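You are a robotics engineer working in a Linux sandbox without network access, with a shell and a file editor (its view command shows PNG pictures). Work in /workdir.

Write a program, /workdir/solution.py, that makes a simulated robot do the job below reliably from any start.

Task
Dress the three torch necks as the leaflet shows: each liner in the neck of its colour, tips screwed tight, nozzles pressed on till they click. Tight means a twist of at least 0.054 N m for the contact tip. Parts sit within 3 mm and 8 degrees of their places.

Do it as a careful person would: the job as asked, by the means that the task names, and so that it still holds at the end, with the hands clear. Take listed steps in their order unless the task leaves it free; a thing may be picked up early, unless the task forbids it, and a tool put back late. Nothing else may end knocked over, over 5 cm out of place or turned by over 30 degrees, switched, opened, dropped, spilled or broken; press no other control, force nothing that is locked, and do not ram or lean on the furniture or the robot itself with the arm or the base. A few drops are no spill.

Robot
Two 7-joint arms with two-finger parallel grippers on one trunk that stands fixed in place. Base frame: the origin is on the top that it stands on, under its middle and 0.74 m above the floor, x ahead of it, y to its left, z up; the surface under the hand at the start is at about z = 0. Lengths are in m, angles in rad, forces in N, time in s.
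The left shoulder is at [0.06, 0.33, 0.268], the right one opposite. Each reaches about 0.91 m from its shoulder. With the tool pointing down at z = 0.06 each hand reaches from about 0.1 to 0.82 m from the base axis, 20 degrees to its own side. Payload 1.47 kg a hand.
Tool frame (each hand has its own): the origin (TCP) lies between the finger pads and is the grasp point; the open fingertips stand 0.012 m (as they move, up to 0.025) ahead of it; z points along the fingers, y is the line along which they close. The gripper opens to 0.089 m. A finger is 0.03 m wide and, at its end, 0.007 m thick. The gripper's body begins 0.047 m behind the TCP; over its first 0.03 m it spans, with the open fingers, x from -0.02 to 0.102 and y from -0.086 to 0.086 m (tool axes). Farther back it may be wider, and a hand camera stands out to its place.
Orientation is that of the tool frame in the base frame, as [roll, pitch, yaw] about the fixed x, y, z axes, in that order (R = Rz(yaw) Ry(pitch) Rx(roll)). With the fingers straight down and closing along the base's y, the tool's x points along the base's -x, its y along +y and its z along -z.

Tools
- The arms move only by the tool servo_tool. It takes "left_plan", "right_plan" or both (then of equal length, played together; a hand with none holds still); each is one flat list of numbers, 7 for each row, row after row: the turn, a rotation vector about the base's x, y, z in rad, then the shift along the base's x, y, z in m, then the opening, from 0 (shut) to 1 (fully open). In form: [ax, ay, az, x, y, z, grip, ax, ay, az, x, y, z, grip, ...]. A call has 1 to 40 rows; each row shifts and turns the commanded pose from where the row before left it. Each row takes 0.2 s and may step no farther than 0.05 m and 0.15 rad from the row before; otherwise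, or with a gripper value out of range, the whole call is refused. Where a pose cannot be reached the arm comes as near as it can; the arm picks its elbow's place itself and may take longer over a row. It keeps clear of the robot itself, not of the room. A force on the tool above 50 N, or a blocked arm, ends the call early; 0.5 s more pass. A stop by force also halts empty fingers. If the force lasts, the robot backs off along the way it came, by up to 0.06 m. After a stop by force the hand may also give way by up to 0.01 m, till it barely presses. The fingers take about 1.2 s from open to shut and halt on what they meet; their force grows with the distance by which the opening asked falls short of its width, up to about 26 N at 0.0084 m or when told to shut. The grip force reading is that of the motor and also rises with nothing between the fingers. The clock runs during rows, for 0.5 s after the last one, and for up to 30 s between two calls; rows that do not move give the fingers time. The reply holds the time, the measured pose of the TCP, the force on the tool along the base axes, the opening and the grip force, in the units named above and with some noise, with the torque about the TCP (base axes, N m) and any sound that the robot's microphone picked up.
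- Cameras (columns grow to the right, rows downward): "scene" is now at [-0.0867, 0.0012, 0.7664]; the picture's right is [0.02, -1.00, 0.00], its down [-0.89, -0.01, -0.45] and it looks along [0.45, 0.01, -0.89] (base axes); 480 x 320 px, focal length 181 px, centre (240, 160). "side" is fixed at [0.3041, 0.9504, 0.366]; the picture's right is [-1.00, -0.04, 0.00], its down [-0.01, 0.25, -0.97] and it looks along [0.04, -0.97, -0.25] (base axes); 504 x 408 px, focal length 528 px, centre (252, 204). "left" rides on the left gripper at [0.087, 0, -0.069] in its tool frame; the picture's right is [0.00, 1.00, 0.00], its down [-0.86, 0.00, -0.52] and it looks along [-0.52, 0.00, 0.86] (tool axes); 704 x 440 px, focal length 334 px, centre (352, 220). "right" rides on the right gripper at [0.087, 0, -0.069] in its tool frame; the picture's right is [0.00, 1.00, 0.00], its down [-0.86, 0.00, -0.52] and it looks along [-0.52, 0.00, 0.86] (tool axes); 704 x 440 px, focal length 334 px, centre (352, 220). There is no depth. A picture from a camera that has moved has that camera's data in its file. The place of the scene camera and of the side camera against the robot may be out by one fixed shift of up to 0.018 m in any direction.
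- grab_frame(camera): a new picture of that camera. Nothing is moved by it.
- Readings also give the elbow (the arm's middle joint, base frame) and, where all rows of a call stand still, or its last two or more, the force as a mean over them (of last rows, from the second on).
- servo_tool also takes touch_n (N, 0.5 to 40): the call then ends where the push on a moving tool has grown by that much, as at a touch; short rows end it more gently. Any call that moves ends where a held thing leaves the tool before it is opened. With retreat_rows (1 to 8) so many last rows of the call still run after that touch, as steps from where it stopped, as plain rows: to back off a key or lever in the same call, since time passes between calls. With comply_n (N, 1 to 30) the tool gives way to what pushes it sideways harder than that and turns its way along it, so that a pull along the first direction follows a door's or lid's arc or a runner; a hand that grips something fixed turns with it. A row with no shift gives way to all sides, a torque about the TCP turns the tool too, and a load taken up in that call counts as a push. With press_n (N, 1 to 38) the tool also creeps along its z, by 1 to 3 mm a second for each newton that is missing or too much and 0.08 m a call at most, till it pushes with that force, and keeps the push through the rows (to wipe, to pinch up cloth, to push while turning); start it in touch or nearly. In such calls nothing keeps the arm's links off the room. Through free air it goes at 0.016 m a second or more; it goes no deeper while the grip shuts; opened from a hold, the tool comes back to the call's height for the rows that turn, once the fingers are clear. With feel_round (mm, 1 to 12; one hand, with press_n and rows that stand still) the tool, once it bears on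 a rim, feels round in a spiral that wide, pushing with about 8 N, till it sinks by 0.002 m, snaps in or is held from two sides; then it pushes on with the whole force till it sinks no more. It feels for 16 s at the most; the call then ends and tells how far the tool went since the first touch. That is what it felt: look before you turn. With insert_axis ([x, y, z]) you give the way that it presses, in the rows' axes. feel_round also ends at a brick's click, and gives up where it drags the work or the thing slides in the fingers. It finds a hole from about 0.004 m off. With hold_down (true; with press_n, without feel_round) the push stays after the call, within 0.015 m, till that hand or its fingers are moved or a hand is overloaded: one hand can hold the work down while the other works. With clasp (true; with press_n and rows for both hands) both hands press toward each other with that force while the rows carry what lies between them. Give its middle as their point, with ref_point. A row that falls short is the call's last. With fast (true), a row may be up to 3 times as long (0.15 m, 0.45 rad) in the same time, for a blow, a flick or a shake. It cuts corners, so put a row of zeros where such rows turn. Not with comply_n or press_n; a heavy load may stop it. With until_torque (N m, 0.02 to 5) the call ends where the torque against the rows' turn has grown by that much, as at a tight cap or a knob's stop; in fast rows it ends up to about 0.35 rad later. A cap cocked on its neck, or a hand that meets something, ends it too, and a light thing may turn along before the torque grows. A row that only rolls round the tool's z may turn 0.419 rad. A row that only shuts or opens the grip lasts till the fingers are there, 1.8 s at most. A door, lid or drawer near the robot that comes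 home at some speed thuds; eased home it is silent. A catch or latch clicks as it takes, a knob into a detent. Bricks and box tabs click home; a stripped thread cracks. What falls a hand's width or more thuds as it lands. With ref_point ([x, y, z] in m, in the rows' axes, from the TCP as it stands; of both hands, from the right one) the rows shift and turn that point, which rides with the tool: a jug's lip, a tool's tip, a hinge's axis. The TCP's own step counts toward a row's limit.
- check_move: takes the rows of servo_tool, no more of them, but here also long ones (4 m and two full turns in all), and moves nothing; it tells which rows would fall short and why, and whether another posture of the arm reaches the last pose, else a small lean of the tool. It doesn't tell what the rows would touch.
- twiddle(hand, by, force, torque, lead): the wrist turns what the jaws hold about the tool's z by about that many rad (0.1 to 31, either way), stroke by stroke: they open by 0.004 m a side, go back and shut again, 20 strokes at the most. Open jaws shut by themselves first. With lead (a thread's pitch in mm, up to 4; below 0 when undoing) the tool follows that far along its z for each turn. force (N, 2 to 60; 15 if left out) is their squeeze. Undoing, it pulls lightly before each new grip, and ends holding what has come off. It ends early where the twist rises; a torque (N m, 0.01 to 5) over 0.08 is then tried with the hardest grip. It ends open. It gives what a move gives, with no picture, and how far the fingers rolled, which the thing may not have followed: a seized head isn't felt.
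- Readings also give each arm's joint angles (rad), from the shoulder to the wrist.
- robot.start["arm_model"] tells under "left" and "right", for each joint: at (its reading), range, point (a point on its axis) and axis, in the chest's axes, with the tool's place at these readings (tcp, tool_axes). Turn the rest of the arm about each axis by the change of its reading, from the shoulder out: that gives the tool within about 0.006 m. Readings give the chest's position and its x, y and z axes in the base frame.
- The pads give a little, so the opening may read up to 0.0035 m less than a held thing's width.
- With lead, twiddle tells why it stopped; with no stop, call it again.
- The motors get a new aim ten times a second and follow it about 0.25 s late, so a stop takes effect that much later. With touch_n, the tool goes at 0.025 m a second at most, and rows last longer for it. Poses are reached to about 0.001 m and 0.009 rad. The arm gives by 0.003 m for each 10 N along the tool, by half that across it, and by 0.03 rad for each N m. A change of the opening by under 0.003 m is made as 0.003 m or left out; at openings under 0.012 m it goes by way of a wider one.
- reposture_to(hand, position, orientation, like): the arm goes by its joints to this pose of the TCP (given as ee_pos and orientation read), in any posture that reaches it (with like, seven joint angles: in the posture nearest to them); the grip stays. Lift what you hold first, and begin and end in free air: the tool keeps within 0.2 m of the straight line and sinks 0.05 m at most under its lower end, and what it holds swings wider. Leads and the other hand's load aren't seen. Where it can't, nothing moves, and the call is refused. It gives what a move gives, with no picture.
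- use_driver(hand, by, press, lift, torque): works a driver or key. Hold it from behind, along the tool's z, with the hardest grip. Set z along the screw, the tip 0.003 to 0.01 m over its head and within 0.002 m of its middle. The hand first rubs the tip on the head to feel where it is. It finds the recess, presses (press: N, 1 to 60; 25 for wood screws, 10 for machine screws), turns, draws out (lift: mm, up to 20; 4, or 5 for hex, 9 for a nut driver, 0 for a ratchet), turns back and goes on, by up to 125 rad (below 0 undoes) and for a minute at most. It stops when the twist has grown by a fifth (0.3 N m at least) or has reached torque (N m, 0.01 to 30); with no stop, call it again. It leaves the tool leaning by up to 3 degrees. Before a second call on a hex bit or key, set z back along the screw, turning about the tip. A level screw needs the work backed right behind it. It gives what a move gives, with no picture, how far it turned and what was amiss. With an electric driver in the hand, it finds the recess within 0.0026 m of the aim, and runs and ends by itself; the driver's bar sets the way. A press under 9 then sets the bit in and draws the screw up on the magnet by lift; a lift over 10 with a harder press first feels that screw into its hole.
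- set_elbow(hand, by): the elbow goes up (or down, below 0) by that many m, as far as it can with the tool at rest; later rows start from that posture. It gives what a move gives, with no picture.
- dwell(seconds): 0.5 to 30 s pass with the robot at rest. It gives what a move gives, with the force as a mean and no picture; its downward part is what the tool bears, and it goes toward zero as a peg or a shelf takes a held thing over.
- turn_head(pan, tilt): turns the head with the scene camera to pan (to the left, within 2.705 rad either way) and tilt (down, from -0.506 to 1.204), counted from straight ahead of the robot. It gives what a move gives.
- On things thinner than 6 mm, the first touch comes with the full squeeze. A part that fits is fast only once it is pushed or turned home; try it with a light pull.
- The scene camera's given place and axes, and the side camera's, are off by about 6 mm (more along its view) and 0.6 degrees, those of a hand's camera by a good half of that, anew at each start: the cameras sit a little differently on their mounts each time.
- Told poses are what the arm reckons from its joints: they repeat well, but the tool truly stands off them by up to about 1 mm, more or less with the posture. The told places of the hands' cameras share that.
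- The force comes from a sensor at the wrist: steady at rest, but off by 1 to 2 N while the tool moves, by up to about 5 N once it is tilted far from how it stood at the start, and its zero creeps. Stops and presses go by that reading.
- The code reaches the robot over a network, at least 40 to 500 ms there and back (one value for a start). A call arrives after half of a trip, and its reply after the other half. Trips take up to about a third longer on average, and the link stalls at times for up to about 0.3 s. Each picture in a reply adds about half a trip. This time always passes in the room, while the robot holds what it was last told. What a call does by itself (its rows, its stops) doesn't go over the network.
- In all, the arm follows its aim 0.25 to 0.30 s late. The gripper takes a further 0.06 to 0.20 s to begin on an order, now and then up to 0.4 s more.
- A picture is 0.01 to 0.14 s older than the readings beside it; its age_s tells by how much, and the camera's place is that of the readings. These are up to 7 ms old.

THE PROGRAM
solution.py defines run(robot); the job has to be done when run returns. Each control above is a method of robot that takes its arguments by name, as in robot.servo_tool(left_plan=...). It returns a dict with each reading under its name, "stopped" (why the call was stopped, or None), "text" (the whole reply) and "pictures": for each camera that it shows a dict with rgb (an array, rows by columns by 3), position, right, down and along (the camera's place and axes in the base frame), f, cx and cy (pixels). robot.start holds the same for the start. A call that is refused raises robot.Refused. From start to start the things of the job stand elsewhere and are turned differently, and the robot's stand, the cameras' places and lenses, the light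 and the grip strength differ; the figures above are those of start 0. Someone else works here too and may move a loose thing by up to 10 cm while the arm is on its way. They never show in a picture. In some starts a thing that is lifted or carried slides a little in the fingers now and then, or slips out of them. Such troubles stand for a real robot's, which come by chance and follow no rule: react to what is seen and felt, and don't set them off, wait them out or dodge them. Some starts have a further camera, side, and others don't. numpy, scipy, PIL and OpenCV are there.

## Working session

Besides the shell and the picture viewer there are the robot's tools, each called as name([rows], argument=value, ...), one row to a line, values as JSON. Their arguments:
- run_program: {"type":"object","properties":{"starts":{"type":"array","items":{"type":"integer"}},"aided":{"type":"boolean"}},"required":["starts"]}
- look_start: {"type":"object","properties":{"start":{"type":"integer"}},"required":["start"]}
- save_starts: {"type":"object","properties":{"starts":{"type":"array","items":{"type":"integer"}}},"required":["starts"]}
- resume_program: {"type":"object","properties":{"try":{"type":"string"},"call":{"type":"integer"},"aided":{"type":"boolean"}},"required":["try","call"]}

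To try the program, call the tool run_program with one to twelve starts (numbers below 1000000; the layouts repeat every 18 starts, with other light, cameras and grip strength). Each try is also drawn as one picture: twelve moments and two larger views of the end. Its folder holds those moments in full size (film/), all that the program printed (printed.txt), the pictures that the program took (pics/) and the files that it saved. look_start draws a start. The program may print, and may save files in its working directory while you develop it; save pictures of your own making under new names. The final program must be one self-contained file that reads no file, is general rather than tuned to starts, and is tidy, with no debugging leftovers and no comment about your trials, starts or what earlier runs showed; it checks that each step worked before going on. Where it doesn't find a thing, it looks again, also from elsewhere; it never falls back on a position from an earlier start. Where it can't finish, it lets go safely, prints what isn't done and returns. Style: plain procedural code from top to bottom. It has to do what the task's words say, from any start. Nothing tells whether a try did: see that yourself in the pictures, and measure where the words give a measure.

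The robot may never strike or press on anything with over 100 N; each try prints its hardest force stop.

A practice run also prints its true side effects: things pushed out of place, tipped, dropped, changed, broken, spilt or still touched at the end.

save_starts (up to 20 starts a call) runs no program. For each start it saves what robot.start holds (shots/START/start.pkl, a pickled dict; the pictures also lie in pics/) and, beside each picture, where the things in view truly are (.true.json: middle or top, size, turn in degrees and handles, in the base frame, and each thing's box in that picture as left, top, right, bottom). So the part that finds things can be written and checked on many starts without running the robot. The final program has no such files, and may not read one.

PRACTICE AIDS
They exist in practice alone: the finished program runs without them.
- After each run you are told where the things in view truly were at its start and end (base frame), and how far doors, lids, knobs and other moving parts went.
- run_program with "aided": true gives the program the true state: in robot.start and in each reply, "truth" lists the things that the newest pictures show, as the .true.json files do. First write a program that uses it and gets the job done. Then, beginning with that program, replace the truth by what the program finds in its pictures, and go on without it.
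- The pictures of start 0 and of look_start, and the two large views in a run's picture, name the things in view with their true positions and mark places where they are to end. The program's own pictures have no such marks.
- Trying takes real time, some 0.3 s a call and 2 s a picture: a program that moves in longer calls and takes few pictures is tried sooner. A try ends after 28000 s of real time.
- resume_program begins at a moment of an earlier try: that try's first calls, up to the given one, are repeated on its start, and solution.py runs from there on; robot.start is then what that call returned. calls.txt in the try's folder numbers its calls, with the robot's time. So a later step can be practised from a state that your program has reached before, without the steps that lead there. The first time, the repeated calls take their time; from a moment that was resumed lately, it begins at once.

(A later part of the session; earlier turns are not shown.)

```bash
cd /workdir; cat src/10_geometry.py src/20_arms.py src/30_shapes.py
```

```text
from itertools import product

import cv2
import numpy as np
from scipy.spatial.transform import Rotation

MM = 0.001
X, Y, Z = np.eye(3)
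DOWN = np.diag([-1.0, 1.0, -1.0])
HANDS = ("left", "right")
OPEN = 0.0888


# ---------------------------------------------------------------- geometry

def unit(v):
    v = np.asarray(v, float)
    return v / (np.linalg.norm(v, axis=-1, keepdims=True) + 1e-12)


def norm(v):
    return np.linalg.norm(v, axis=-1)


def turn(rotvec):
    return Rotation.from_rotvec(rotvec).as_matrix()


def rotvec(R):
    return Rotation.from_matrix(R).as_rotvec()


def pose(R=np.eye(3), p=(0, 0, 0)):
    T = np.eye(4)
    T[:3, :3] = R
    T[:3, 3] = p
    return T


def inverse(T):
    return pose(T[:3, :3].T, -T[:3, :3].T @ T[:3, 3])


def apply(T, points):
    return np.asarray(points) @ T[:3, :3].T + T[:3, 3]


def shifted(T, shift):
    return pose(T[:3, :3], T[:3, 3] + shift)


def frame(axis, hint=(0.6, 0.48, 0.64)):
    """Axes with z along `axis` and x as near to `hint` as can be."""
    z = unit(axis)
    y = unit(np.cross(z, hint))
    return np.stack([np.cross(y, z), y, z], axis=-1)


def ramp(values, zero, one):
    return np.clip((values - zero) / (one - zero), 0, 1)


def grid(*axes):
    return np.stack(np.meshgrid(*axes, indexing="ij"), axis=-1)


def heading(angle):
    return np.stack([np.cos(angle), np.sin(angle), 0.0 * angle], axis=-1)


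def swing(a, b):
    """The shortest rotation that takes direction a to direction b."""
    axis = np.cross(a, b)
    return turn(unit(axis) * np.arctan2(norm(axis), np.dot(a, b)))


def box(T, low, high):
    """A box between two corners given in the axes of T: its pose and its half sizes."""
    low, high = np.array(low, float), np.array(high, float)
    return T @ pose(p=(low + high) / 2), np.abs(high - low) / 2


def stack(boxes):
    return np.array([b[0] for b in boxes]), np.array([b[1] for b in boxes])


def point_gaps(points, boxes):
    """Distance of each point from each box."""
    poses, halves = stack(boxes)
    local = np.einsum("...mi,mij->...mj", points[..., None, :] - poses[:, :3, 3], poses[:, :3, :3])
    outside = np.abs(local) - halves
    return norm(np.maximum(outside, 0)) + np.minimum(outside.max(-1), 0)


def box_gaps(frames, carried, boxes):
    """Least gap between the boxes and the boxes carried square in each of the frames (separating axes)."""
    own_poses, own_halves = stack(carried)
    gaps = np.full(len(frames), 1.0)
    own = frames[:, :3, :3].transpose(0, 2, 1)
    reach = (norm(own_poses[:, :3, 3]) + norm(own_halves)).max()
    distances = point_gaps(frames[:, :3, 3], boxes)
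    for (T, half), distance in zip(boxes, distances.T):
        near = distance < reach + 0.04
        a, b = own[near], T[:3, :3].T
        crossed = unit(np.cross(a[:, :, None], b[None, None]).reshape(-1, 9, 3))
        axes = np.concatenate([a, np.broadcast_to(b, a.shape), crossed], axis=1)
        local = axes @ a.transpose(0, 2, 1)
        apart = np.abs(axes @ (frames[near, :3, 3] - T[:3, 3])[..., None] + local @ own_poses[:, :3, 3].T)
        apart -= np.abs(local) @ own_halves.T + (np.abs(axes @ b.T) @ half)[..., None]
        apart[norm(axes) < 0.5] = -1
        gaps[near] = np.minimum(gaps[near], apart.max(1).min(1))
    return gaps


def box_hits(origin, directions, T, half):
    """How far the rays run till they meet the box; infinite where they miss."""
    start = apply(inverse(T), origin)
    along = directions @ T[:3, :3] + 1e-12
    a, b = (-half - start) / along, (half - start) / along
    enter, leave = np.minimum(a, b).max(-1), np.maximum(a, b).min(-1)
    return np.where((enter < leave) & (enter > 0), enter, np.inf)


def ball_hits(origin, directions, centre, size):
    along = directions @ (centre - origin)
    depth = size ** 2 - norm(centre - origin) ** 2 + along ** 2
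    return np.where((depth > 0) & (along > size), along - np.sqrt(np.abs(depth)), np.inf)


def climb(score, starts, spread, rounds=5, count=80):
    """The best row found by trying rows ever closer around the best ones so far, and its score."""
    random = np.random.default_rng(len(starts))
    rows = np.array(starts, float)
    for level in range(rounds):
        leaders = rows[np.argsort(-score(rows))[:max(1, 6 - 2 * level)]]
        tries = leaders[np.arange(count) % len(leaders)]
        rows = np.vstack([leaders, tries + random.normal(size=tries.shape) * spread * 0.6 ** level])
    scores = score(rows)
    return rows[scores.argmax()], scores.max()


# ---------------------------------------------------------------- the arms

def arm_model(start, hand):
    """Joint axes of one arm at its start posture, and balls that cover its links.

    Its "guard" is the same arm as the robot sees it when it keeps the other arm away: wider at the shoulder.
    """
    model = start["arm_model"][hand]
    chest = pose(np.array(start["chest axes"]).T, start["chest position"])
    points = apply(chest, model["point"])
    axes = unit(np.array(model["axis"]) @ chest[:3, :3].T)
    tool = chest @ pose(turn(rotvec(np.array(model["tool_axes"]).T)), model["tcp"])
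    shoulder, upper, elbow, wrist, flange = points[[1, 2, 3, 5, 6]]
    forearm = axes[4] * np.dot(elbow - wrist, axes[4])
    balls = [(0, shoulder * [1, 1, k], 0.066) for k in (0.1, 0.3, 0.5, 0.7)]
    balls += [(1, shoulder + k * axes[1], 0.063) for k in (-0.045, 0, 0.045)]
    balls += [(2, shoulder + k * (upper - shoulder), 0.062) for k in (0.3, 0.55, 0.8)]
    balls += [(3, elbow + k * axes[3], 0.055) for k in (-0.04, 0.04)]
    balls += [(4, wrist + k * forearm, 0.055) for k in (0.9, 0.7, 0.5)]
    balls += [(5, wrist + 0.25 * forearm, 0.06), (5, wrist, 0.065)]
    balls += [(6, flange - k * tool[:3, 2], 0.046) for k in (0.0, 0.05, 0.1)]
    wider = [(2, shoulder + k * (upper - shoulder) + side * axes[1], 0.061)
             for k, side in product((0, 0.18, 0.36), (-0.08, 0.08))]
    wider += [(3, upper + 0.1 * (shoulder - upper) + side * axes[3], 0.068) for side in (-0.035, 0.035)]
    arm = {"points": points, "axes": axes, "at": np.array(model["at"]), "range": np.array(model["range"]),
           "tool": tool, "side": np.sign(axes[0, 2])}
    arm, guard = (arm | dict(zip(("links", "centres", "radii"), map(np.array, zip(*cover))))
                  for cover in (balls, balls + wider))
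    return arm | {"guard": guard}


def link_motions(arm, joints):
    """For each posture, how the base and the seven links have moved since the start."""
    angles = np.atleast_2d(joints) - arm["at"]
    motions = np.tile(np.eye(4), (len(angles), 8, 1, 1))
    for i, (point, axis) in enumerate(zip(arm["points"], arm["axes"])):
        K = np.cross(np.eye(3), axis)
        a = angles[:, i, None, None]
        step = motions[:, i + 1]
        step[:, :3, :3] += np.sin(a) * K + (1 - np.cos(a)) * (K @ K)
        step[:, :3, 3] = point - step[:, :3, :3] @ point
        motions[:, i + 1] = motions[:, i] @ step
    return motions


def tool_poses(arm, joints):
    return link_motions(arm, joints)[:, 7] @ arm["tool"]


def arm_balls(arm, joints):
    motions = link_motions(arm, joints)[:, arm["links"]]
    return np.einsum("nkij,kj->nki", motions[..., :3, :3], arm["centres"]) + motions[..., :3, 3]


def solve_joints(arm, targets, seeds, rounds=25):
    """Postures near the seeds that reach the targets, with the upper arm's twist kept; and which ones do."""
    joints = np.array(seeds, float)
    for _ in range(rounds):
        motions = link_motions(arm, joints)
        tool = motions[:, 7] @ arm["tool"]
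        error = np.hstack([targets[:, :3, 3] - tool[:, :3, 3],
                           0.2 * rotvec(targets[:, :3, :3] @ tool[:, :3, :3].transpose(0, 2, 1))])
        axes = np.einsum("nkij,kj->nki", motions[:, :7, :3, :3], arm["axes"])
        points = np.einsum("nkij,kj->nki", motions[:, :7, :3, :3], arm["points"]) + motions[:, :7, :3, 3]
        J = np.concatenate([np.cross(axes, tool[:, None, :3, 3] - points), 0.2 * axes], axis=2)
        J[:, 2] = 0
        normal = J.transpose(0, 2, 1) @ J + 1e-4 * np.eye(6)
        step = (J @ np.linalg.solve(normal, error[..., None]))[..., 0]
        joints += step / np.maximum(1, np.abs(step).max(1, keepdims=True) / 0.5)
    joints[:, 0::2] = (joints[:, 0::2] + np.pi) % (2 * np.pi) - np.pi
    return joints, norm(error) < 0.5 * MM


def elbow_up_seeds(arm, targets, twist, wrist=0):
    """Rough elbow-up postures for the targets; `wrist` is 1 or -1 to turn it over, which reaches closer to the base."""
    reach = targets[:, :3, 3] - 0.247 * targets[:, :3, 2] - arm["points"][1]
    bearing = np.arctan2(reach[:, 1], reach[:, 0])
    seeds = np.tile([0, 0, twist, 1.9, 2.6 * wrist, -0.4 if wrist else 1.2, 0], (len(targets), 1)).astype(float)
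    seeds[:, 0] = arm["side"] * bearing
    seeds[:, 1] = 2.6 * (norm(reach[:, :2]) - 0.42)
    seeds[:, 3] = 1.9 - 2.5 * (norm(reach[:, :2]) - 0.4)
    tool = tool_poses(arm, seeds)
    across = np.einsum("nji,nj->ni", tool[:, :3, :3], targets[:, :3, 0])
    seeds[:, 6] = np.sign(arm["axes"][6] @ arm["tool"][:3, 2]) * np.arctan2(across[:, 1], across[:, 0])
    return seeds


def joint_margin(arm, joints):
    return np.minimum(joints - arm["range"][:, 0], arm["range"][:, 1] - joints).min(-1)


def finger_end(width):
    """How far the fingertips stand ahead of the TCP at this opening."""
    return np.sqrt(0.055 ** 2 - (0.035465 - (OPEN - min(width, OPEN)) / 2) ** 2) - 0.0299


def finger_boxes(width):
    """The two fingers with their ribs, in the tool frame."""
    boxes = []
    for side in (1, -1):
        tip = pose(p=(0, side * width / 2, finger_end(width)))
        boxes.append(box(tip, [-16 * MM, 0, 0], np.array([16, side * 7, -42]) * MM))
        boxes.append(box(tip, np.array([-8, side * 7, -12]) * MM, np.array([8, side * 14, -42]) * MM))
    return boxes


def gripper_boxes(width):
    """Fingers, links, body and camera, in the tool frame."""
    end, half = finger_end(width) / MM, width / MM / 2
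    links = 55 + 0.72 * half
    corners = [([-17, -half - 24, end - 42], [17, half + 24, end - 54]),
               ([-19, -half - 36, end - 54], [19, half + 36, end - 70]),
               ([-18, -links, end - 66], [18, links, -102]),
               ([-28, -55, -55], [28, 55, -90]), ([-40, -55, -90], [40, 55, -155]),
               ([68, -17, -60], [105, 17, -102]), ([30, -8, -80], [85, 8, -132]), ([-59, -22, -78], [-30, 22, -120])]
    return finger_boxes(width) + [box(np.eye(4), np.array(a) * MM, np.array(b) * MM) for a, b in corners]


def disc_boxes(centre, radius, height):
    """Four boxes that together cover an upright cylinder."""
    corner = np.array([radius, 0.42 * radius, 0])
    return [box(pose(turn(k * np.pi / 4 * Z), centre), -corner, corner + height * Z) for k in range(4)]


def stand_boxes(arms):
    """The camera mast, the flanges that the arms stand on, and their plugs."""
    boxes = disc_boxes(np.zeros(3), 0.05, 0.055)
    boxes.append(box(np.eye(4), [-0.09, -0.04, 0.05], [0.06, 0.045, 0.105]))
    boxes.append(box(pose(turn(-0.12 * Y)), [-0.03, -0.025, 0.1], [0.025, 0.025, 0.85]))
    for arm in arms.values():
        foot = arm["points"][0] * [1, 1, 0]
        boxes += disc_boxes(foot, 0.068, 0.01) + [box(pose(p=foot), [-0.105, -0.04, 0], [-0.05, 0.04, 0.06])]
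    return boxes


# ---------------------------------------------------------------- shapes of the parts

# Outer profile from foot to top as (height, radius), and the bores at the foot and at the top, in mm.
LINER = ([(0, 2.5), (50, 2.5)], (0, 0))
SHAPES = {
    "blue liner": LINER, "red liner": LINER, "yellow liner": LINER,
    "ring": ([(0, 11.5), (12, 11.5)], (7.3, 7.3)),
    "diffuser": ([(0, 10), (14, 10)], (7.3, 7.3)),
    "tip": ([(0, 6.6), (14, 6.6), (14, 6), (25.4, 6), (37.2, 3.6)], (4.5, 0)),
    "nozzle": ([(0, 12.8), (12, 12.8), (12, 12), (32, 12), (54, 9.3)], (0, 7.6)),
    "collar": ([(77, 11.2), (92, 11.2)], (0, 0)),
    "stem": ([(92, 6.85), (117, 6.85), (118.5, 5.65), (118.5, 4.25), (127, 4.0)], (0, 0)),
}
# The height of each part's foot when it is home, and how much of its length the fingers leave bare to put it there.
SEATS = {"blue liner": 0.092, "red liner": 0.092, "yellow liner": 0.092,
         "ring": 0.092, "diffuser": 0.104, "tip": 0.118, "nozzle": 0.104}
BARE = {"blue liner": 0.034, "red liner": 0.034, "yellow liner": 0.034,
        "ring": 0.003, "diffuser": 0.004, "tip": 0.016, "nozzle": 0.027}


def profile(kind):
    return np.array(SHAPES[kind][0], float) * MM


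def length(kind):
    return profile(kind)[-1, 0]


def radius(kind):
    return profile(kind)[:, 1].max()


def middle(kind, T):
    return apply(T, length(kind) / 2 * Z)


def part_box(kind, T, margin=0.0):
    r = radius(kind) + margin
    return box(T, [-r, -r, profile(kind)[0, 0] - margin], [r, r, length(kind) + margin])


def flipped(kind, T):
    """The same room taken up, end for end."""
    return T @ pose(turn(np.pi * X), length(kind) * Z)


def inside_solid(kind, points, eyes):
    """Whether the way from each point to its eye leads through the solid; all in the solid's axes."""
    heights, radii = profile(kind).T
    rays = eyes[:, None] - points
    nearest = -(points[..., :2] * rays[..., :2]).sum(-1) / ((rays[..., :2] ** 2).sum(-1) + 1e-12)
    steps = np.concatenate([np.maximum(nearest, 2e-4)[..., None], (heights - points[..., 2:]) / (rays[..., 2:] + 1e-12)], axis=-1)
    probes = points[..., None, :] + steps[..., None] * rays[..., None, :]
    wall = np.interp(probes[..., 2], heights + np.linspace(-1e-6, 1e-6, len(heights)), radii, left=0, right=0)
    off_axis = norm(probes[..., :2])
    through_bore = (off_axis[..., 1:] < (min(SHAPES[kind][1]) + 0.1) * MM).all(-1)
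    return ((steps > 1e-4) & (steps < 1) & (off_axis < wall - 0.2 * MM)).any(-1) & ~through_bore


def contour(kind, eyes, spacing):
    """Points on the edges that a round solid shows to each eye, their directions, which are seen, which bound it."""
    corners = profile(kind)
    bearing, distance = np.arctan2(eyes[:, 1], eyes[:, 0])[:, None], norm(eyes[:, :2])[:, None] + 1e-9
    points, tangents, seen, bounding = [], [], [], []

    def add(angles, r, h, tangent, visible, outer):
        c, s = np.cos(angles), np.sin(angles)
        points.append(np.stack([r * c, r * s, h + 0 * c], -1))
        tangents.append(np.stack([tangent[0] * c - tangent[1] * s, tangent[0] * s + tangent[1] * c, tangent[2] + 0 * c], -1))
        seen.append(np.broadcast_to(visible, c.shape))
        bounding.append(np.broadcast_to(outer, c.shape))

    for low, high in zip(corners, corners[1:]):
        count = int((high[0] - low[0]) / spacing)
        if count:
            h, r = (low + (np.arange(count)[:, None] + 0.5) / count * (high - low)).T
            slope = (high[1] - low[1]) / (high[0] - low[0])
            cosine = (r + (eyes[:, 2:] - h) * slope) / distance
            for side in (1, -1):
                add(bearing + side * np.arccos(np.clip(cosine, -1, 1)), r, h, (slope, 0, 1), np.abs(cosine) < 1, True)
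    faces = unit(np.diff(np.vstack([corners[0] * [1, 0], corners, corners[-1] * [1, 0]]), axis=0))
    for (h, r), below, above in zip(corners, faces, faces[1:]):
        if below[1] * above[0] - below[0] * above[1] > 0.4:
            angles = bearing + np.linspace(0, 2 * np.pi, max(8, int(6.28 * r / spacing)), endpoint=False)
            facing = [face[0] * (distance * np.cos(angles - bearing) - r) - face[1] * (eyes[:, 2:] - h) > 0
                      for face in (below, above)]
            add(angles, r, h, (0, 1, 0), facing[0] | facing[1], facing[0] != facing[1])
    for bore, h, side in zip(np.array(SHAPES[kind][1]) * MM, corners[[0, -1], 0], (-1, 1)):
        if bore:
            angles = bearing + np.linspace(0, 2 * np.pi, max(8, int(4 * bore / spacing)), endpoint=False)
            rise = side * (eyes[:, 2:] - h)
            through = 2 * min(SHAPES[kind][1]) * MM * np.cos(angles - bearing) * rise > 1.1 * length(kind) * distance
            add(angles, bore, h, (0, 1, 0), (rise > 0.3 * distance) | ((rise < 0) & through), False)
    return tuple(np.concatenate(column, axis=1) for column in (points, tangents, seen, bounding))
```

```bash
cd /workdir; cat src/40_vision.py src/45_colours.py src/50_room.py
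```

```text
# ---------------------------------------------------------------- pictures and edges

CAMERA = pose(turn(-0.54314 * Y) @ turn(np.pi / 2 * Z), [0.08665, 0, -0.0697])


def make_view(picture, mount, width):
    """A hand camera's picture with the camera's and the tool's pose."""
    axes = turn(rotvec(np.array([picture["right"], picture["down"], picture["along"]]).T))
    tool = pose(axes, picture["position"]) @ inverse(CAMERA)
    rgb = cv2.GaussianBlur(np.asarray(picture["rgb"], np.float32) / 255, (0, 0), 0.6)
    return {"rgb": rgb, "tool": tool, "camera": tool @ mount, "width": width, "f": picture["f"],
            "centre": np.array([picture["cx"], picture["cy"]]) - 0.5,
            "depth": np.full(rgb.shape[:2], 9, np.float32)}


def eye(view):
    return view["camera"][:3, 3]


def project(view, points):
    q = apply(inverse(view["camera"]), points)
    return q[..., :2] / np.maximum(q[..., 2:], 1e-3) * view["f"] + view["centre"]


def rays(view, uv):
    flat = (np.asarray(uv) - view["centre"]) / view["f"]
    return unit(np.concatenate([flat, np.ones_like(flat[..., :1])], -1) @ view["camera"][:3, :3].T)


def on_level(view, uv, height):
    """Where the lines of sight through these pixels meet a level plane."""
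    along = rays(view, uv)
    return eye(view) + along * (height - eye(view)[2]) / np.minimum(along[..., 2:], -1e-3)


def in_picture(view, uv, border=3):
    return ((uv > border) & (uv < 2 * view["centre"] - border)).all(-1)


def sample(image, uv, how=cv2.INTER_LINEAR):
    flat = np.clip(uv, -9, 9999).astype(np.float32).reshape(-1, 2)
    maps = np.resize(flat, (len(flat) // 256 + 1, 256, 2))
    values = cv2.remap(image, maps, None, how, borderMode=cv2.BORDER_REPLICATE)
    return values.reshape(-1, *image.shape[2:])[:len(flat)].reshape(np.shape(uv)[:-1] + image.shape[2:])


def depth_picture(view, boxes, balls=()):
    """For each pixel, how far away the nearest of these things is."""
    rows, columns = view["rgb"].shape[:2]
    pixels = grid(np.arange(1, rows, 2) - 0.5, np.arange(1, columns, 2) - 0.5)[..., ::-1]
    directions = rays(view, pixels)
    depth = np.full(pixels.shape[:2], np.inf, np.float32)
    for T, half in boxes:
        uv = project(view, apply(T, grid(*[[-1, 1]] * 3).reshape(-1, 3) * half)) / 2
        low, high = np.clip([uv.min(0) - 1, uv.max(0) + 2], 0, 9999).astype(int)
        patch = np.s_[low[1]:high[1], low[0]:high[0]]
        depth[patch] = np.minimum(depth[patch], box_hits(eye(view), directions[patch], T, half))
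    for centre, size in balls:
        depth = np.minimum(depth, ball_hits(eye(view), directions, centre, size))
    depth = cv2.erode(np.minimum(depth, 9).astype(np.float32), np.ones((3, 3), np.uint8))
    return cv2.resize(depth, (columns, rows), interpolation=cv2.INTER_NEAREST)


def in_sight(view, points):
    """Which points lie in the picture and are hidden by nothing known."""
    uv = project(view, points)
    return in_picture(view, uv) & (norm(points - eye(view)) < sample(view["depth"], uv, cv2.INTER_NEAREST) + 2 * MM)


def image_edges(view, points, tangents):
    """Pixels of edge points, and the directions across the edges there."""
    uv = project(view, points)
    along = unit(project(view, points + tangents * 1e-4) - uv)
    return uv, along[..., ::-1] * [1, -1]


def find_edges(view, uv, normals, reach):
    """How far along each normal the likeliest edge lies, and how strong it is."""
    steps = np.arange(-reach - 1, reach + 1.01, 0.5)
    line = uv[:, None] + steps[None, :, None] * normals[:, None]
    along = (normals[:, ::-1] * [1, -1])[:, None]
    values = sum(sample(view["rgb"], line + k * along, cv2.INTER_CUBIC) for k in (-1, 0, 1)) / 3
    slope = norm(values[:, 2:] - values[:, :-2])
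    steps = steps[1:-1]
    peak = (slope[:, 1:-1] >= slope[:, :-2]) & (slope[:, 1:-1] >= slope[:, 2:])
    merit = peak * np.sqrt(slope[:, 1:-1]) * np.exp(-0.7 * (steps[1:-1] / reach) ** 2)
    best = merit.argmax(1) + 1
    a, b, c = (slope[np.arange(len(uv)), best + k] for k in (-1, 0, 1))
    return steps[best] + 0.5 * np.clip(0.5 * (a - c) / (a - 2 * b + c - 1e-9), -1, 1), b * (merit.max(1) > 0)


def fit_edges(items, spread, reaches):
    """Adjust unknowns, expected near zero within `spread`, till the items' edges lie on those in the pictures.

    An item is a view, a function that gives its edges for a pose, and a function that gives its pose for the
    unknowns. Returns the unknowns and, for each item, the share of its edges that were found.
    """
    spread = np.array(spread, float)
    x = np.zeros(len(spread))
    for reach in reaches:
        slopes, offsets, weights, counts = [np.zeros((0, len(x)))], [[]], [[]], []
        for view, edges, place in items:
            T = place(x * spread)
            points, tangents = edges(view, T)
            counts.append(len(points))
            if len(points):
                uv, normals = image_edges(view, apply(T, points), tangents @ T[:3, :3].T)
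                offset, strength = find_edges(view, uv, normals, reach)
                moved = [project(view, apply(place((x + 0.01 * d) * spread), points)) for d in np.eye(len(x))]
                slopes.append(((np.array(moved) - uv) * normals).sum(-1).T / 0.01)
                offsets.append(offset)
                weights.append(np.clip(strength / 0.04 - 0.3, 0, 1))
        J, offset, weight = np.vstack(slopes), np.concatenate(offsets), np.concatenate(weights)
        step = np.zeros(len(x))
        for _ in range(6):
            w = weight / (1 + ((offset - J @ step) / (0.2 + 0.25 * reach)) ** 2) ** 2
            step = np.linalg.solve(J.T @ (w[:, None] * J) + np.eye(len(x)), J.T @ (w * offset) - x)
        x += step
    found = np.split(weight * (np.abs(offset - J @ step) < 0.9), np.cumsum(counts)[:-1])
    return x * spread, [share.sum() / max(len(share), 12) for share in found]


def finger_edges(view, T):
    """Straight edges of the two fingers that the hand's own camera sees against the room."""
    lines = [((16, 7, -16.9), (16, 7, -5.4), 16), ((16, 2.8, -2.93), (16, 5.8, -2.93), 5),
             ((9, 0, -1.97), (-9, 0, -1.97), 16), ((-14.15, 0, -8), (-14.15, 0, -30), 16)]
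    if view["width"] < 0.06:
        lines += [((7.9, 13, -11.9), (7.9, 11.5, -11.9), 5), ((7.9, 14, -13.9), (7.9, 14, -25.9), 16)]
    points = np.vstack([np.linspace(a, b, n) for a, b, n in lines]) * MM + [0, view["width"] / 2, finger_end(view["width"])]
    tangents = np.vstack([np.tile(unit(np.subtract(b, a)), (n, 1)) for a, b, n in lines])
    return np.vstack([points, points * [1, -1, 1]]), np.vstack([tangents, tangents * [1, -1, 1]])


def camera_mount(views):
    """Where the camera truly sits on its hand, from the fingers' edges in views taken with the told mount."""
    def mount(x):
        return CAMERA @ pose(turn(x[3:]), x[:3])

    def contrast(x):
        total = 0
        for view in views:
            T = view["camera"] @ inverse(mount(x))
            points, tangents = finger_edges(view, T)
            uv, normals = image_edges(view, apply(T, points), tangents @ T[:3, :3].T)
            inner, outer = np.sort([sample(view["rgb"], uv + k * normals).max(-1) for k in (-3, 3)], axis=0)
            total += np.clip(np.log((outer + 0.02) / (inner + 0.02)), 0, 0.7).mean()
        return total

    shifts = np.arange(-8, 8.1, 1.6) * MM
    first = max((np.array([a, b, c, 0, 0, 0]) for a in shifts for b in shifts for c in shifts[1::2]), key=contrast)
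    items = [(view, finger_edges, lambda x, view=view: view["camera"] @ inverse(mount(first + x))) for view in views]
    x, found = fit_edges(items, [0.01] * 3 + [0.01] * 3, (5, 4, 3, 2, 1.5, 1.5))
    return mount(first + x), np.mean(found)


# ---------------------------------------------------------------- colours

# Ranges of lightness, red over blue and green over both, as logarithms of the ratio to the table's colour.
COLOURS = {
    "table": ((-0.7, 0.6), (-0.1, 0.1), (-0.08, 0.08)),
    "black": ((-9, -0.6), (-0.3, 0.5), (-0.2, 0.15)),
    "plain": ((-9, 9), (0.13, 0.6), (-0.16, 0.1)),
    "paper": ((-0.35, 9), (0.16, 0.52), (-0.13, 0.07)),
    "copper": ((-1.2, 9), (0.55, 1.5), (-0.2, 0.06)),
    "warm": ((-9, 9), (0.82, 9), (-9, 9)),
    "wood": ((-0.6, 9), (0.55, 1.0), (-0.1, 0.09)),
    "red": ((-9, 9), (0.5, 9), (-9, -0.19)),
    "yellow": ((-9, 9), (0.6, 9), (0.17, 9)),
    "blue": ((-9, 9), (-9, -0.15), (-0.3, 0.2)),
}
PAINT = {"blue liner": "blue", "red liner": "red", "yellow liner": "yellow",
         "ring": "black", "diffuser": "plain", "tip": "copper", "nozzle": "plain"}


def table_tint(views):
    """The table's colour as this camera shows it."""
    points = grid(np.arange(0.05, 0.5, 0.01), np.arange(-0.45, 0.45, 0.01), [0.0]).reshape(-1, 3)
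    colours = [sample(view["rgb"], project(view, points))[in_sight(view, points)] for view in views]
    return np.log(np.median(np.vstack(colours), axis=0) + 0.02)


def likeness(view, colour):
    """For each pixel, from 0 to 1, how well it fits the named colour."""
    if "tones" not in view:
        r, g, b = cv2.split(np.log(view["rgb"] + 0.02) - view["tint"].astype(np.float32))
        light, warm, green = (r + g + b) / 3, r - b, g - (r + b) / 2
        table = (np.hypot(warm, green) < 0.06) & (np.abs(light) < 0.5)
        view["tones"] = [light - (np.median(light[table]) if table.mean() > 0.05 else 0), warm, green]
    if colour not in view:
        view[colour] = np.ones_like(view["tones"][0])
        for tone, (low, high), soft in zip(view["tones"], COLOURS[colour], (0.12, 0.05, 0.03)):
            view[colour] *= ramp(tone, low - soft, low + soft) * ramp(tone, high + soft, high - soft)
    return view[colour]


def colour_at(views, colour, points):
    """How well the points fit the colour in the views that show them."""
    total, count = 0, 0
    for view in views:
        seen = in_sight(view, points)
        total = total + seen * sample(likeness(view, colour), project(view, points))
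        count = count + seen
    return total / (count + 0.5)


def grain(view):
    """For each pixel, the direction across the edge there, as cosine and sine of twice its angle."""
    if "grain" not in view:
        image = cv2.GaussianBlur(np.sqrt(view["rgb"]), (0, 0), 0.5)
        dx, dy = (cv2.Sobel(image, cv2.CV_32F, *order, scale=1 / 8) for order in ((1, 0), (0, 1)))
        xx, yy, xy = ((a * b).sum(-1) for a, b in ((dx, dx), (dy, dy), (dx, dy)))
        view["grain"] = cv2.GaussianBlur(np.dstack([xx - yy, 2 * xy]) / (xx + yy + 0.018 ** 2)[..., None], (0, 0), 0.7)
    return view["grain"]


# ---------------------------------------------------------------- the fixture, the block and the leaflet

NECK_COLOURS = ("blue", "red", "yellow")
COLLAR_TOP, STUD_TOP, NECK_PITCH, BLOCK_TOP, BLOCK_FLOOR = 0.092, 0.127, 0.085, 0.022, 0.004
LEAFLET_HALF, LEAFLET_SLANT, LEAFLET_LEAN = 0.21, 0.306, 0.524
PLAN_STEP = 0.003


def table_plan(height):
    return grid(np.arange(-0.05, 0.75, PLAN_STEP), np.arange(-0.6, 0.6, PLAN_STEP), [height])[:, :, 0]


def solid_edges(kind, others=()):
    """The edge function of a round solid, for fit_edges; other solids, as (kind, pose), may hide it."""
    def edges(view, T):
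        points, tangents, seen, _ = contour(kind, apply(inverse(T), eye(view))[None], 1.5 * MM)
        keep = seen[0] & in_sight(view, apply(T, points[0]))
        for name, U in [(kind, T), *others]:
            keep &= ~inside_solid(name, apply(inverse(U) @ T, points), apply(inverse(U), eye(view))[None])[0]
        return points[0, keep], tangents[0, keep]
    return edges


def collar_spots(views, colour):
    """The places where a collar of this colour may stand, each with its likelihood."""
    plan = table_plan(COLLAR_TOP - 0.007)
    top, low = (colour_at(views, colour, plan + k * Z) for k in (0.003, -0.003))
    fit = cv2.blur(top * low, (7, 7))
    fit -= cv2.blur(fit, (21, 21))
    peak = (fit == cv2.dilate(fit, np.ones((15, 15)))) & (fit > 0.05)
    return list(zip(plan[peak] * [1, 1, 0], fit[peak]))


def find_necks(views):
    """The foot of each neck's axis on the table, by the colour of its collar; None unless they make a row."""
    rows = []
    for (a, fit_a), (b, fit_b), (c, fit_c) in product(*(collar_spots(views, colour) for colour in NECK_COLOURS)):
        gaps = np.sort(norm(np.array([a - b, b - c, c - a])))
        if np.abs(gaps - np.array([1, 1, 2]) * NECK_PITCH).max() < 9 * MM:
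            rows.append((fit_a + fit_b + fit_c, (a, b, c)))
    if not rows:
        return None
    necks = {}
    for colour, foot in zip(NECK_COLOURS, max(rows, key=lambda row: row[0])[1]):
        items = [(view, solid_edges(kind), lambda x: pose(p=foot + x)) for view in views for kind in ("collar", "stem")]
        necks[colour] = foot + fit_edges(items, [4 * MM, 4 * MM, 1 * MM], (4, 3, 2, 1.5))[0] * [1, 1, 0]
    return necks


def fixture_boxes(views, necks):
    """The plate, the bar and the three pipes, on that side of the row of necks where the bar is seen."""
    feet = np.array(list(necks.values()))
    row = np.linalg.svd(feet - feet.mean(0))[2][0]
    top = grid([0.036, 0.041], np.linspace(-0.11, 0.11, 12), [0.032]).reshape(-1, 3)
    T = max((pose(frame(Z, side * np.cross(row, Z)), feet.mean(0)) for side in (1, -1)),
            key=lambda T: colour_at(views, "paper", apply(T, top)).mean())
    bolts = [box(T @ pose(p=[x, y, 0]), [-0.007, -0.007, 0], [0.007, 0.007, 0.011]) for x, y in product((-0.014, 0.05), (-0.126, 0.126))]
    pipes = [box(pose(T[:3, :3], foot), [-0.009, -0.013, 0], [0.038, 0.013, 0.07]) for foot in feet]
    return [box(T, [-0.025, -0.137, 0], [0.061, 0.137, 0.006]), box(T, [-0.007, -0.12, 0], [0.046, 0.12, 0.032])] + bolts + pipes


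def bound_boxes(centre):
    """Around the table that has this centre: the wall behind it, the room at its sides, and its edges."""
    corners = [([0.375, -1.4, 0], [1, 1.4, 1.5]), ([-2, -1.4, -0.01], [-0.4, 1.4, 0])]
    corners += [([-1, side * y, -0.01], [1, side * 1.4, z]) for side in (1, -1) for y, z in ((0.635, 0), (0.7, 0.2))]
    return [box(pose(p=centre), low, high) for low, high in corners]


def find_rectangle(views, colour, face, half, margin, starts):
    """Where a flat face of one colour stands: the pose of its foot on the table, or None.

    `face` is the pose of its middle over that foot; the search begins at the rows of x, y and heading in `starts`.
    """
    steps = np.linspace(-0.94, 0.94, 12)
    rim = np.vstack([grid(steps, [-1, 1], [0]).reshape(-1, 3), grid([-1, 1], steps, [0]).reshape(-1, 3)])
    outward = np.trunc(rim)
    rim = rim * [*half, 0]

    def score(rows):
        along = heading(rows[:, 2])[:, None]
        core, inner, outer = (rows[:, None] * [1, 1, 0] + p[:, :1] * along + p[:, 1:2] * np.cross(Z, along) + p[:, 2:] * Z
                              for p in (apply(face, q) for q in (0.6 * rim, rim - margin * outward, rim + margin * outward)))
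        return (0.5 * colour_at(views, colour, core) + colour_at(views, colour, inner) - colour_at(views, "table", inner)
                - colour_at(views, colour, outer) + 0.5 * colour_at(views, "table", outer)).mean(1)

    def edges(view, T):
        seen = in_sight(view, apply(T, rim))
        return rim[seen], np.cross(Z, outward)[seen]

    def foot(row):
        return pose(turn(row[2] * Z), row * [1, 1, 0])

    row, fit = climb(score, starts, [3 * margin, 3 * margin, 0.15], 7, 200)
    items = [(view, edges, lambda x: foot(row + x) @ face) for view in views]
    return foot(row + fit_edges(items, [margin, margin, 0.03], (8, 5, 3, 2))[0]) if fit > 0.5 else None


def find_block(views):
    """The wooden block that holds the liners, as a box."""
    plan = table_plan(BLOCK_TOP)[::4, ::4]
    spots = np.vstack([plan[colour_at(views, "wood", plan) > 0.55], np.zeros(3)])
    starts = [(x, y, bearing) for x, y, _ in spots for bearing in np.arange(0, np.pi, 0.26)]
    T = find_rectangle(views, "wood", pose(p=BLOCK_TOP * Z), (0.075, 0.016), 0.004, starts)
    return None if T is None else box(T, [-0.076, -0.017, 0], [0.076, 0.017, BLOCK_TOP])


def find_leaflet(views):
    """The standing leaflet, as a slab behind its face."""
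    lean = pose(turn((LEAFLET_LEAN - np.pi / 2) * Y))
    starts = grid(np.arange(0.2, 0.75, 0.03), np.arange(-0.45, 0.5, 0.06), np.linspace(-0.8, 0.8, 7)).reshape(-1, 3)
    T = find_rectangle(views, "paper", lean @ pose(p=LEAFLET_SLANT / 2 * X), (LEAFLET_SLANT / 2, LEAFLET_HALF), 0.008, starts)
    side = LEAFLET_HALF + 0.006
    return None if T is None else box(T @ lean, [-0.004, -side, -0.17], [LEAFLET_SLANT + 0.008, side, 0.004])
```

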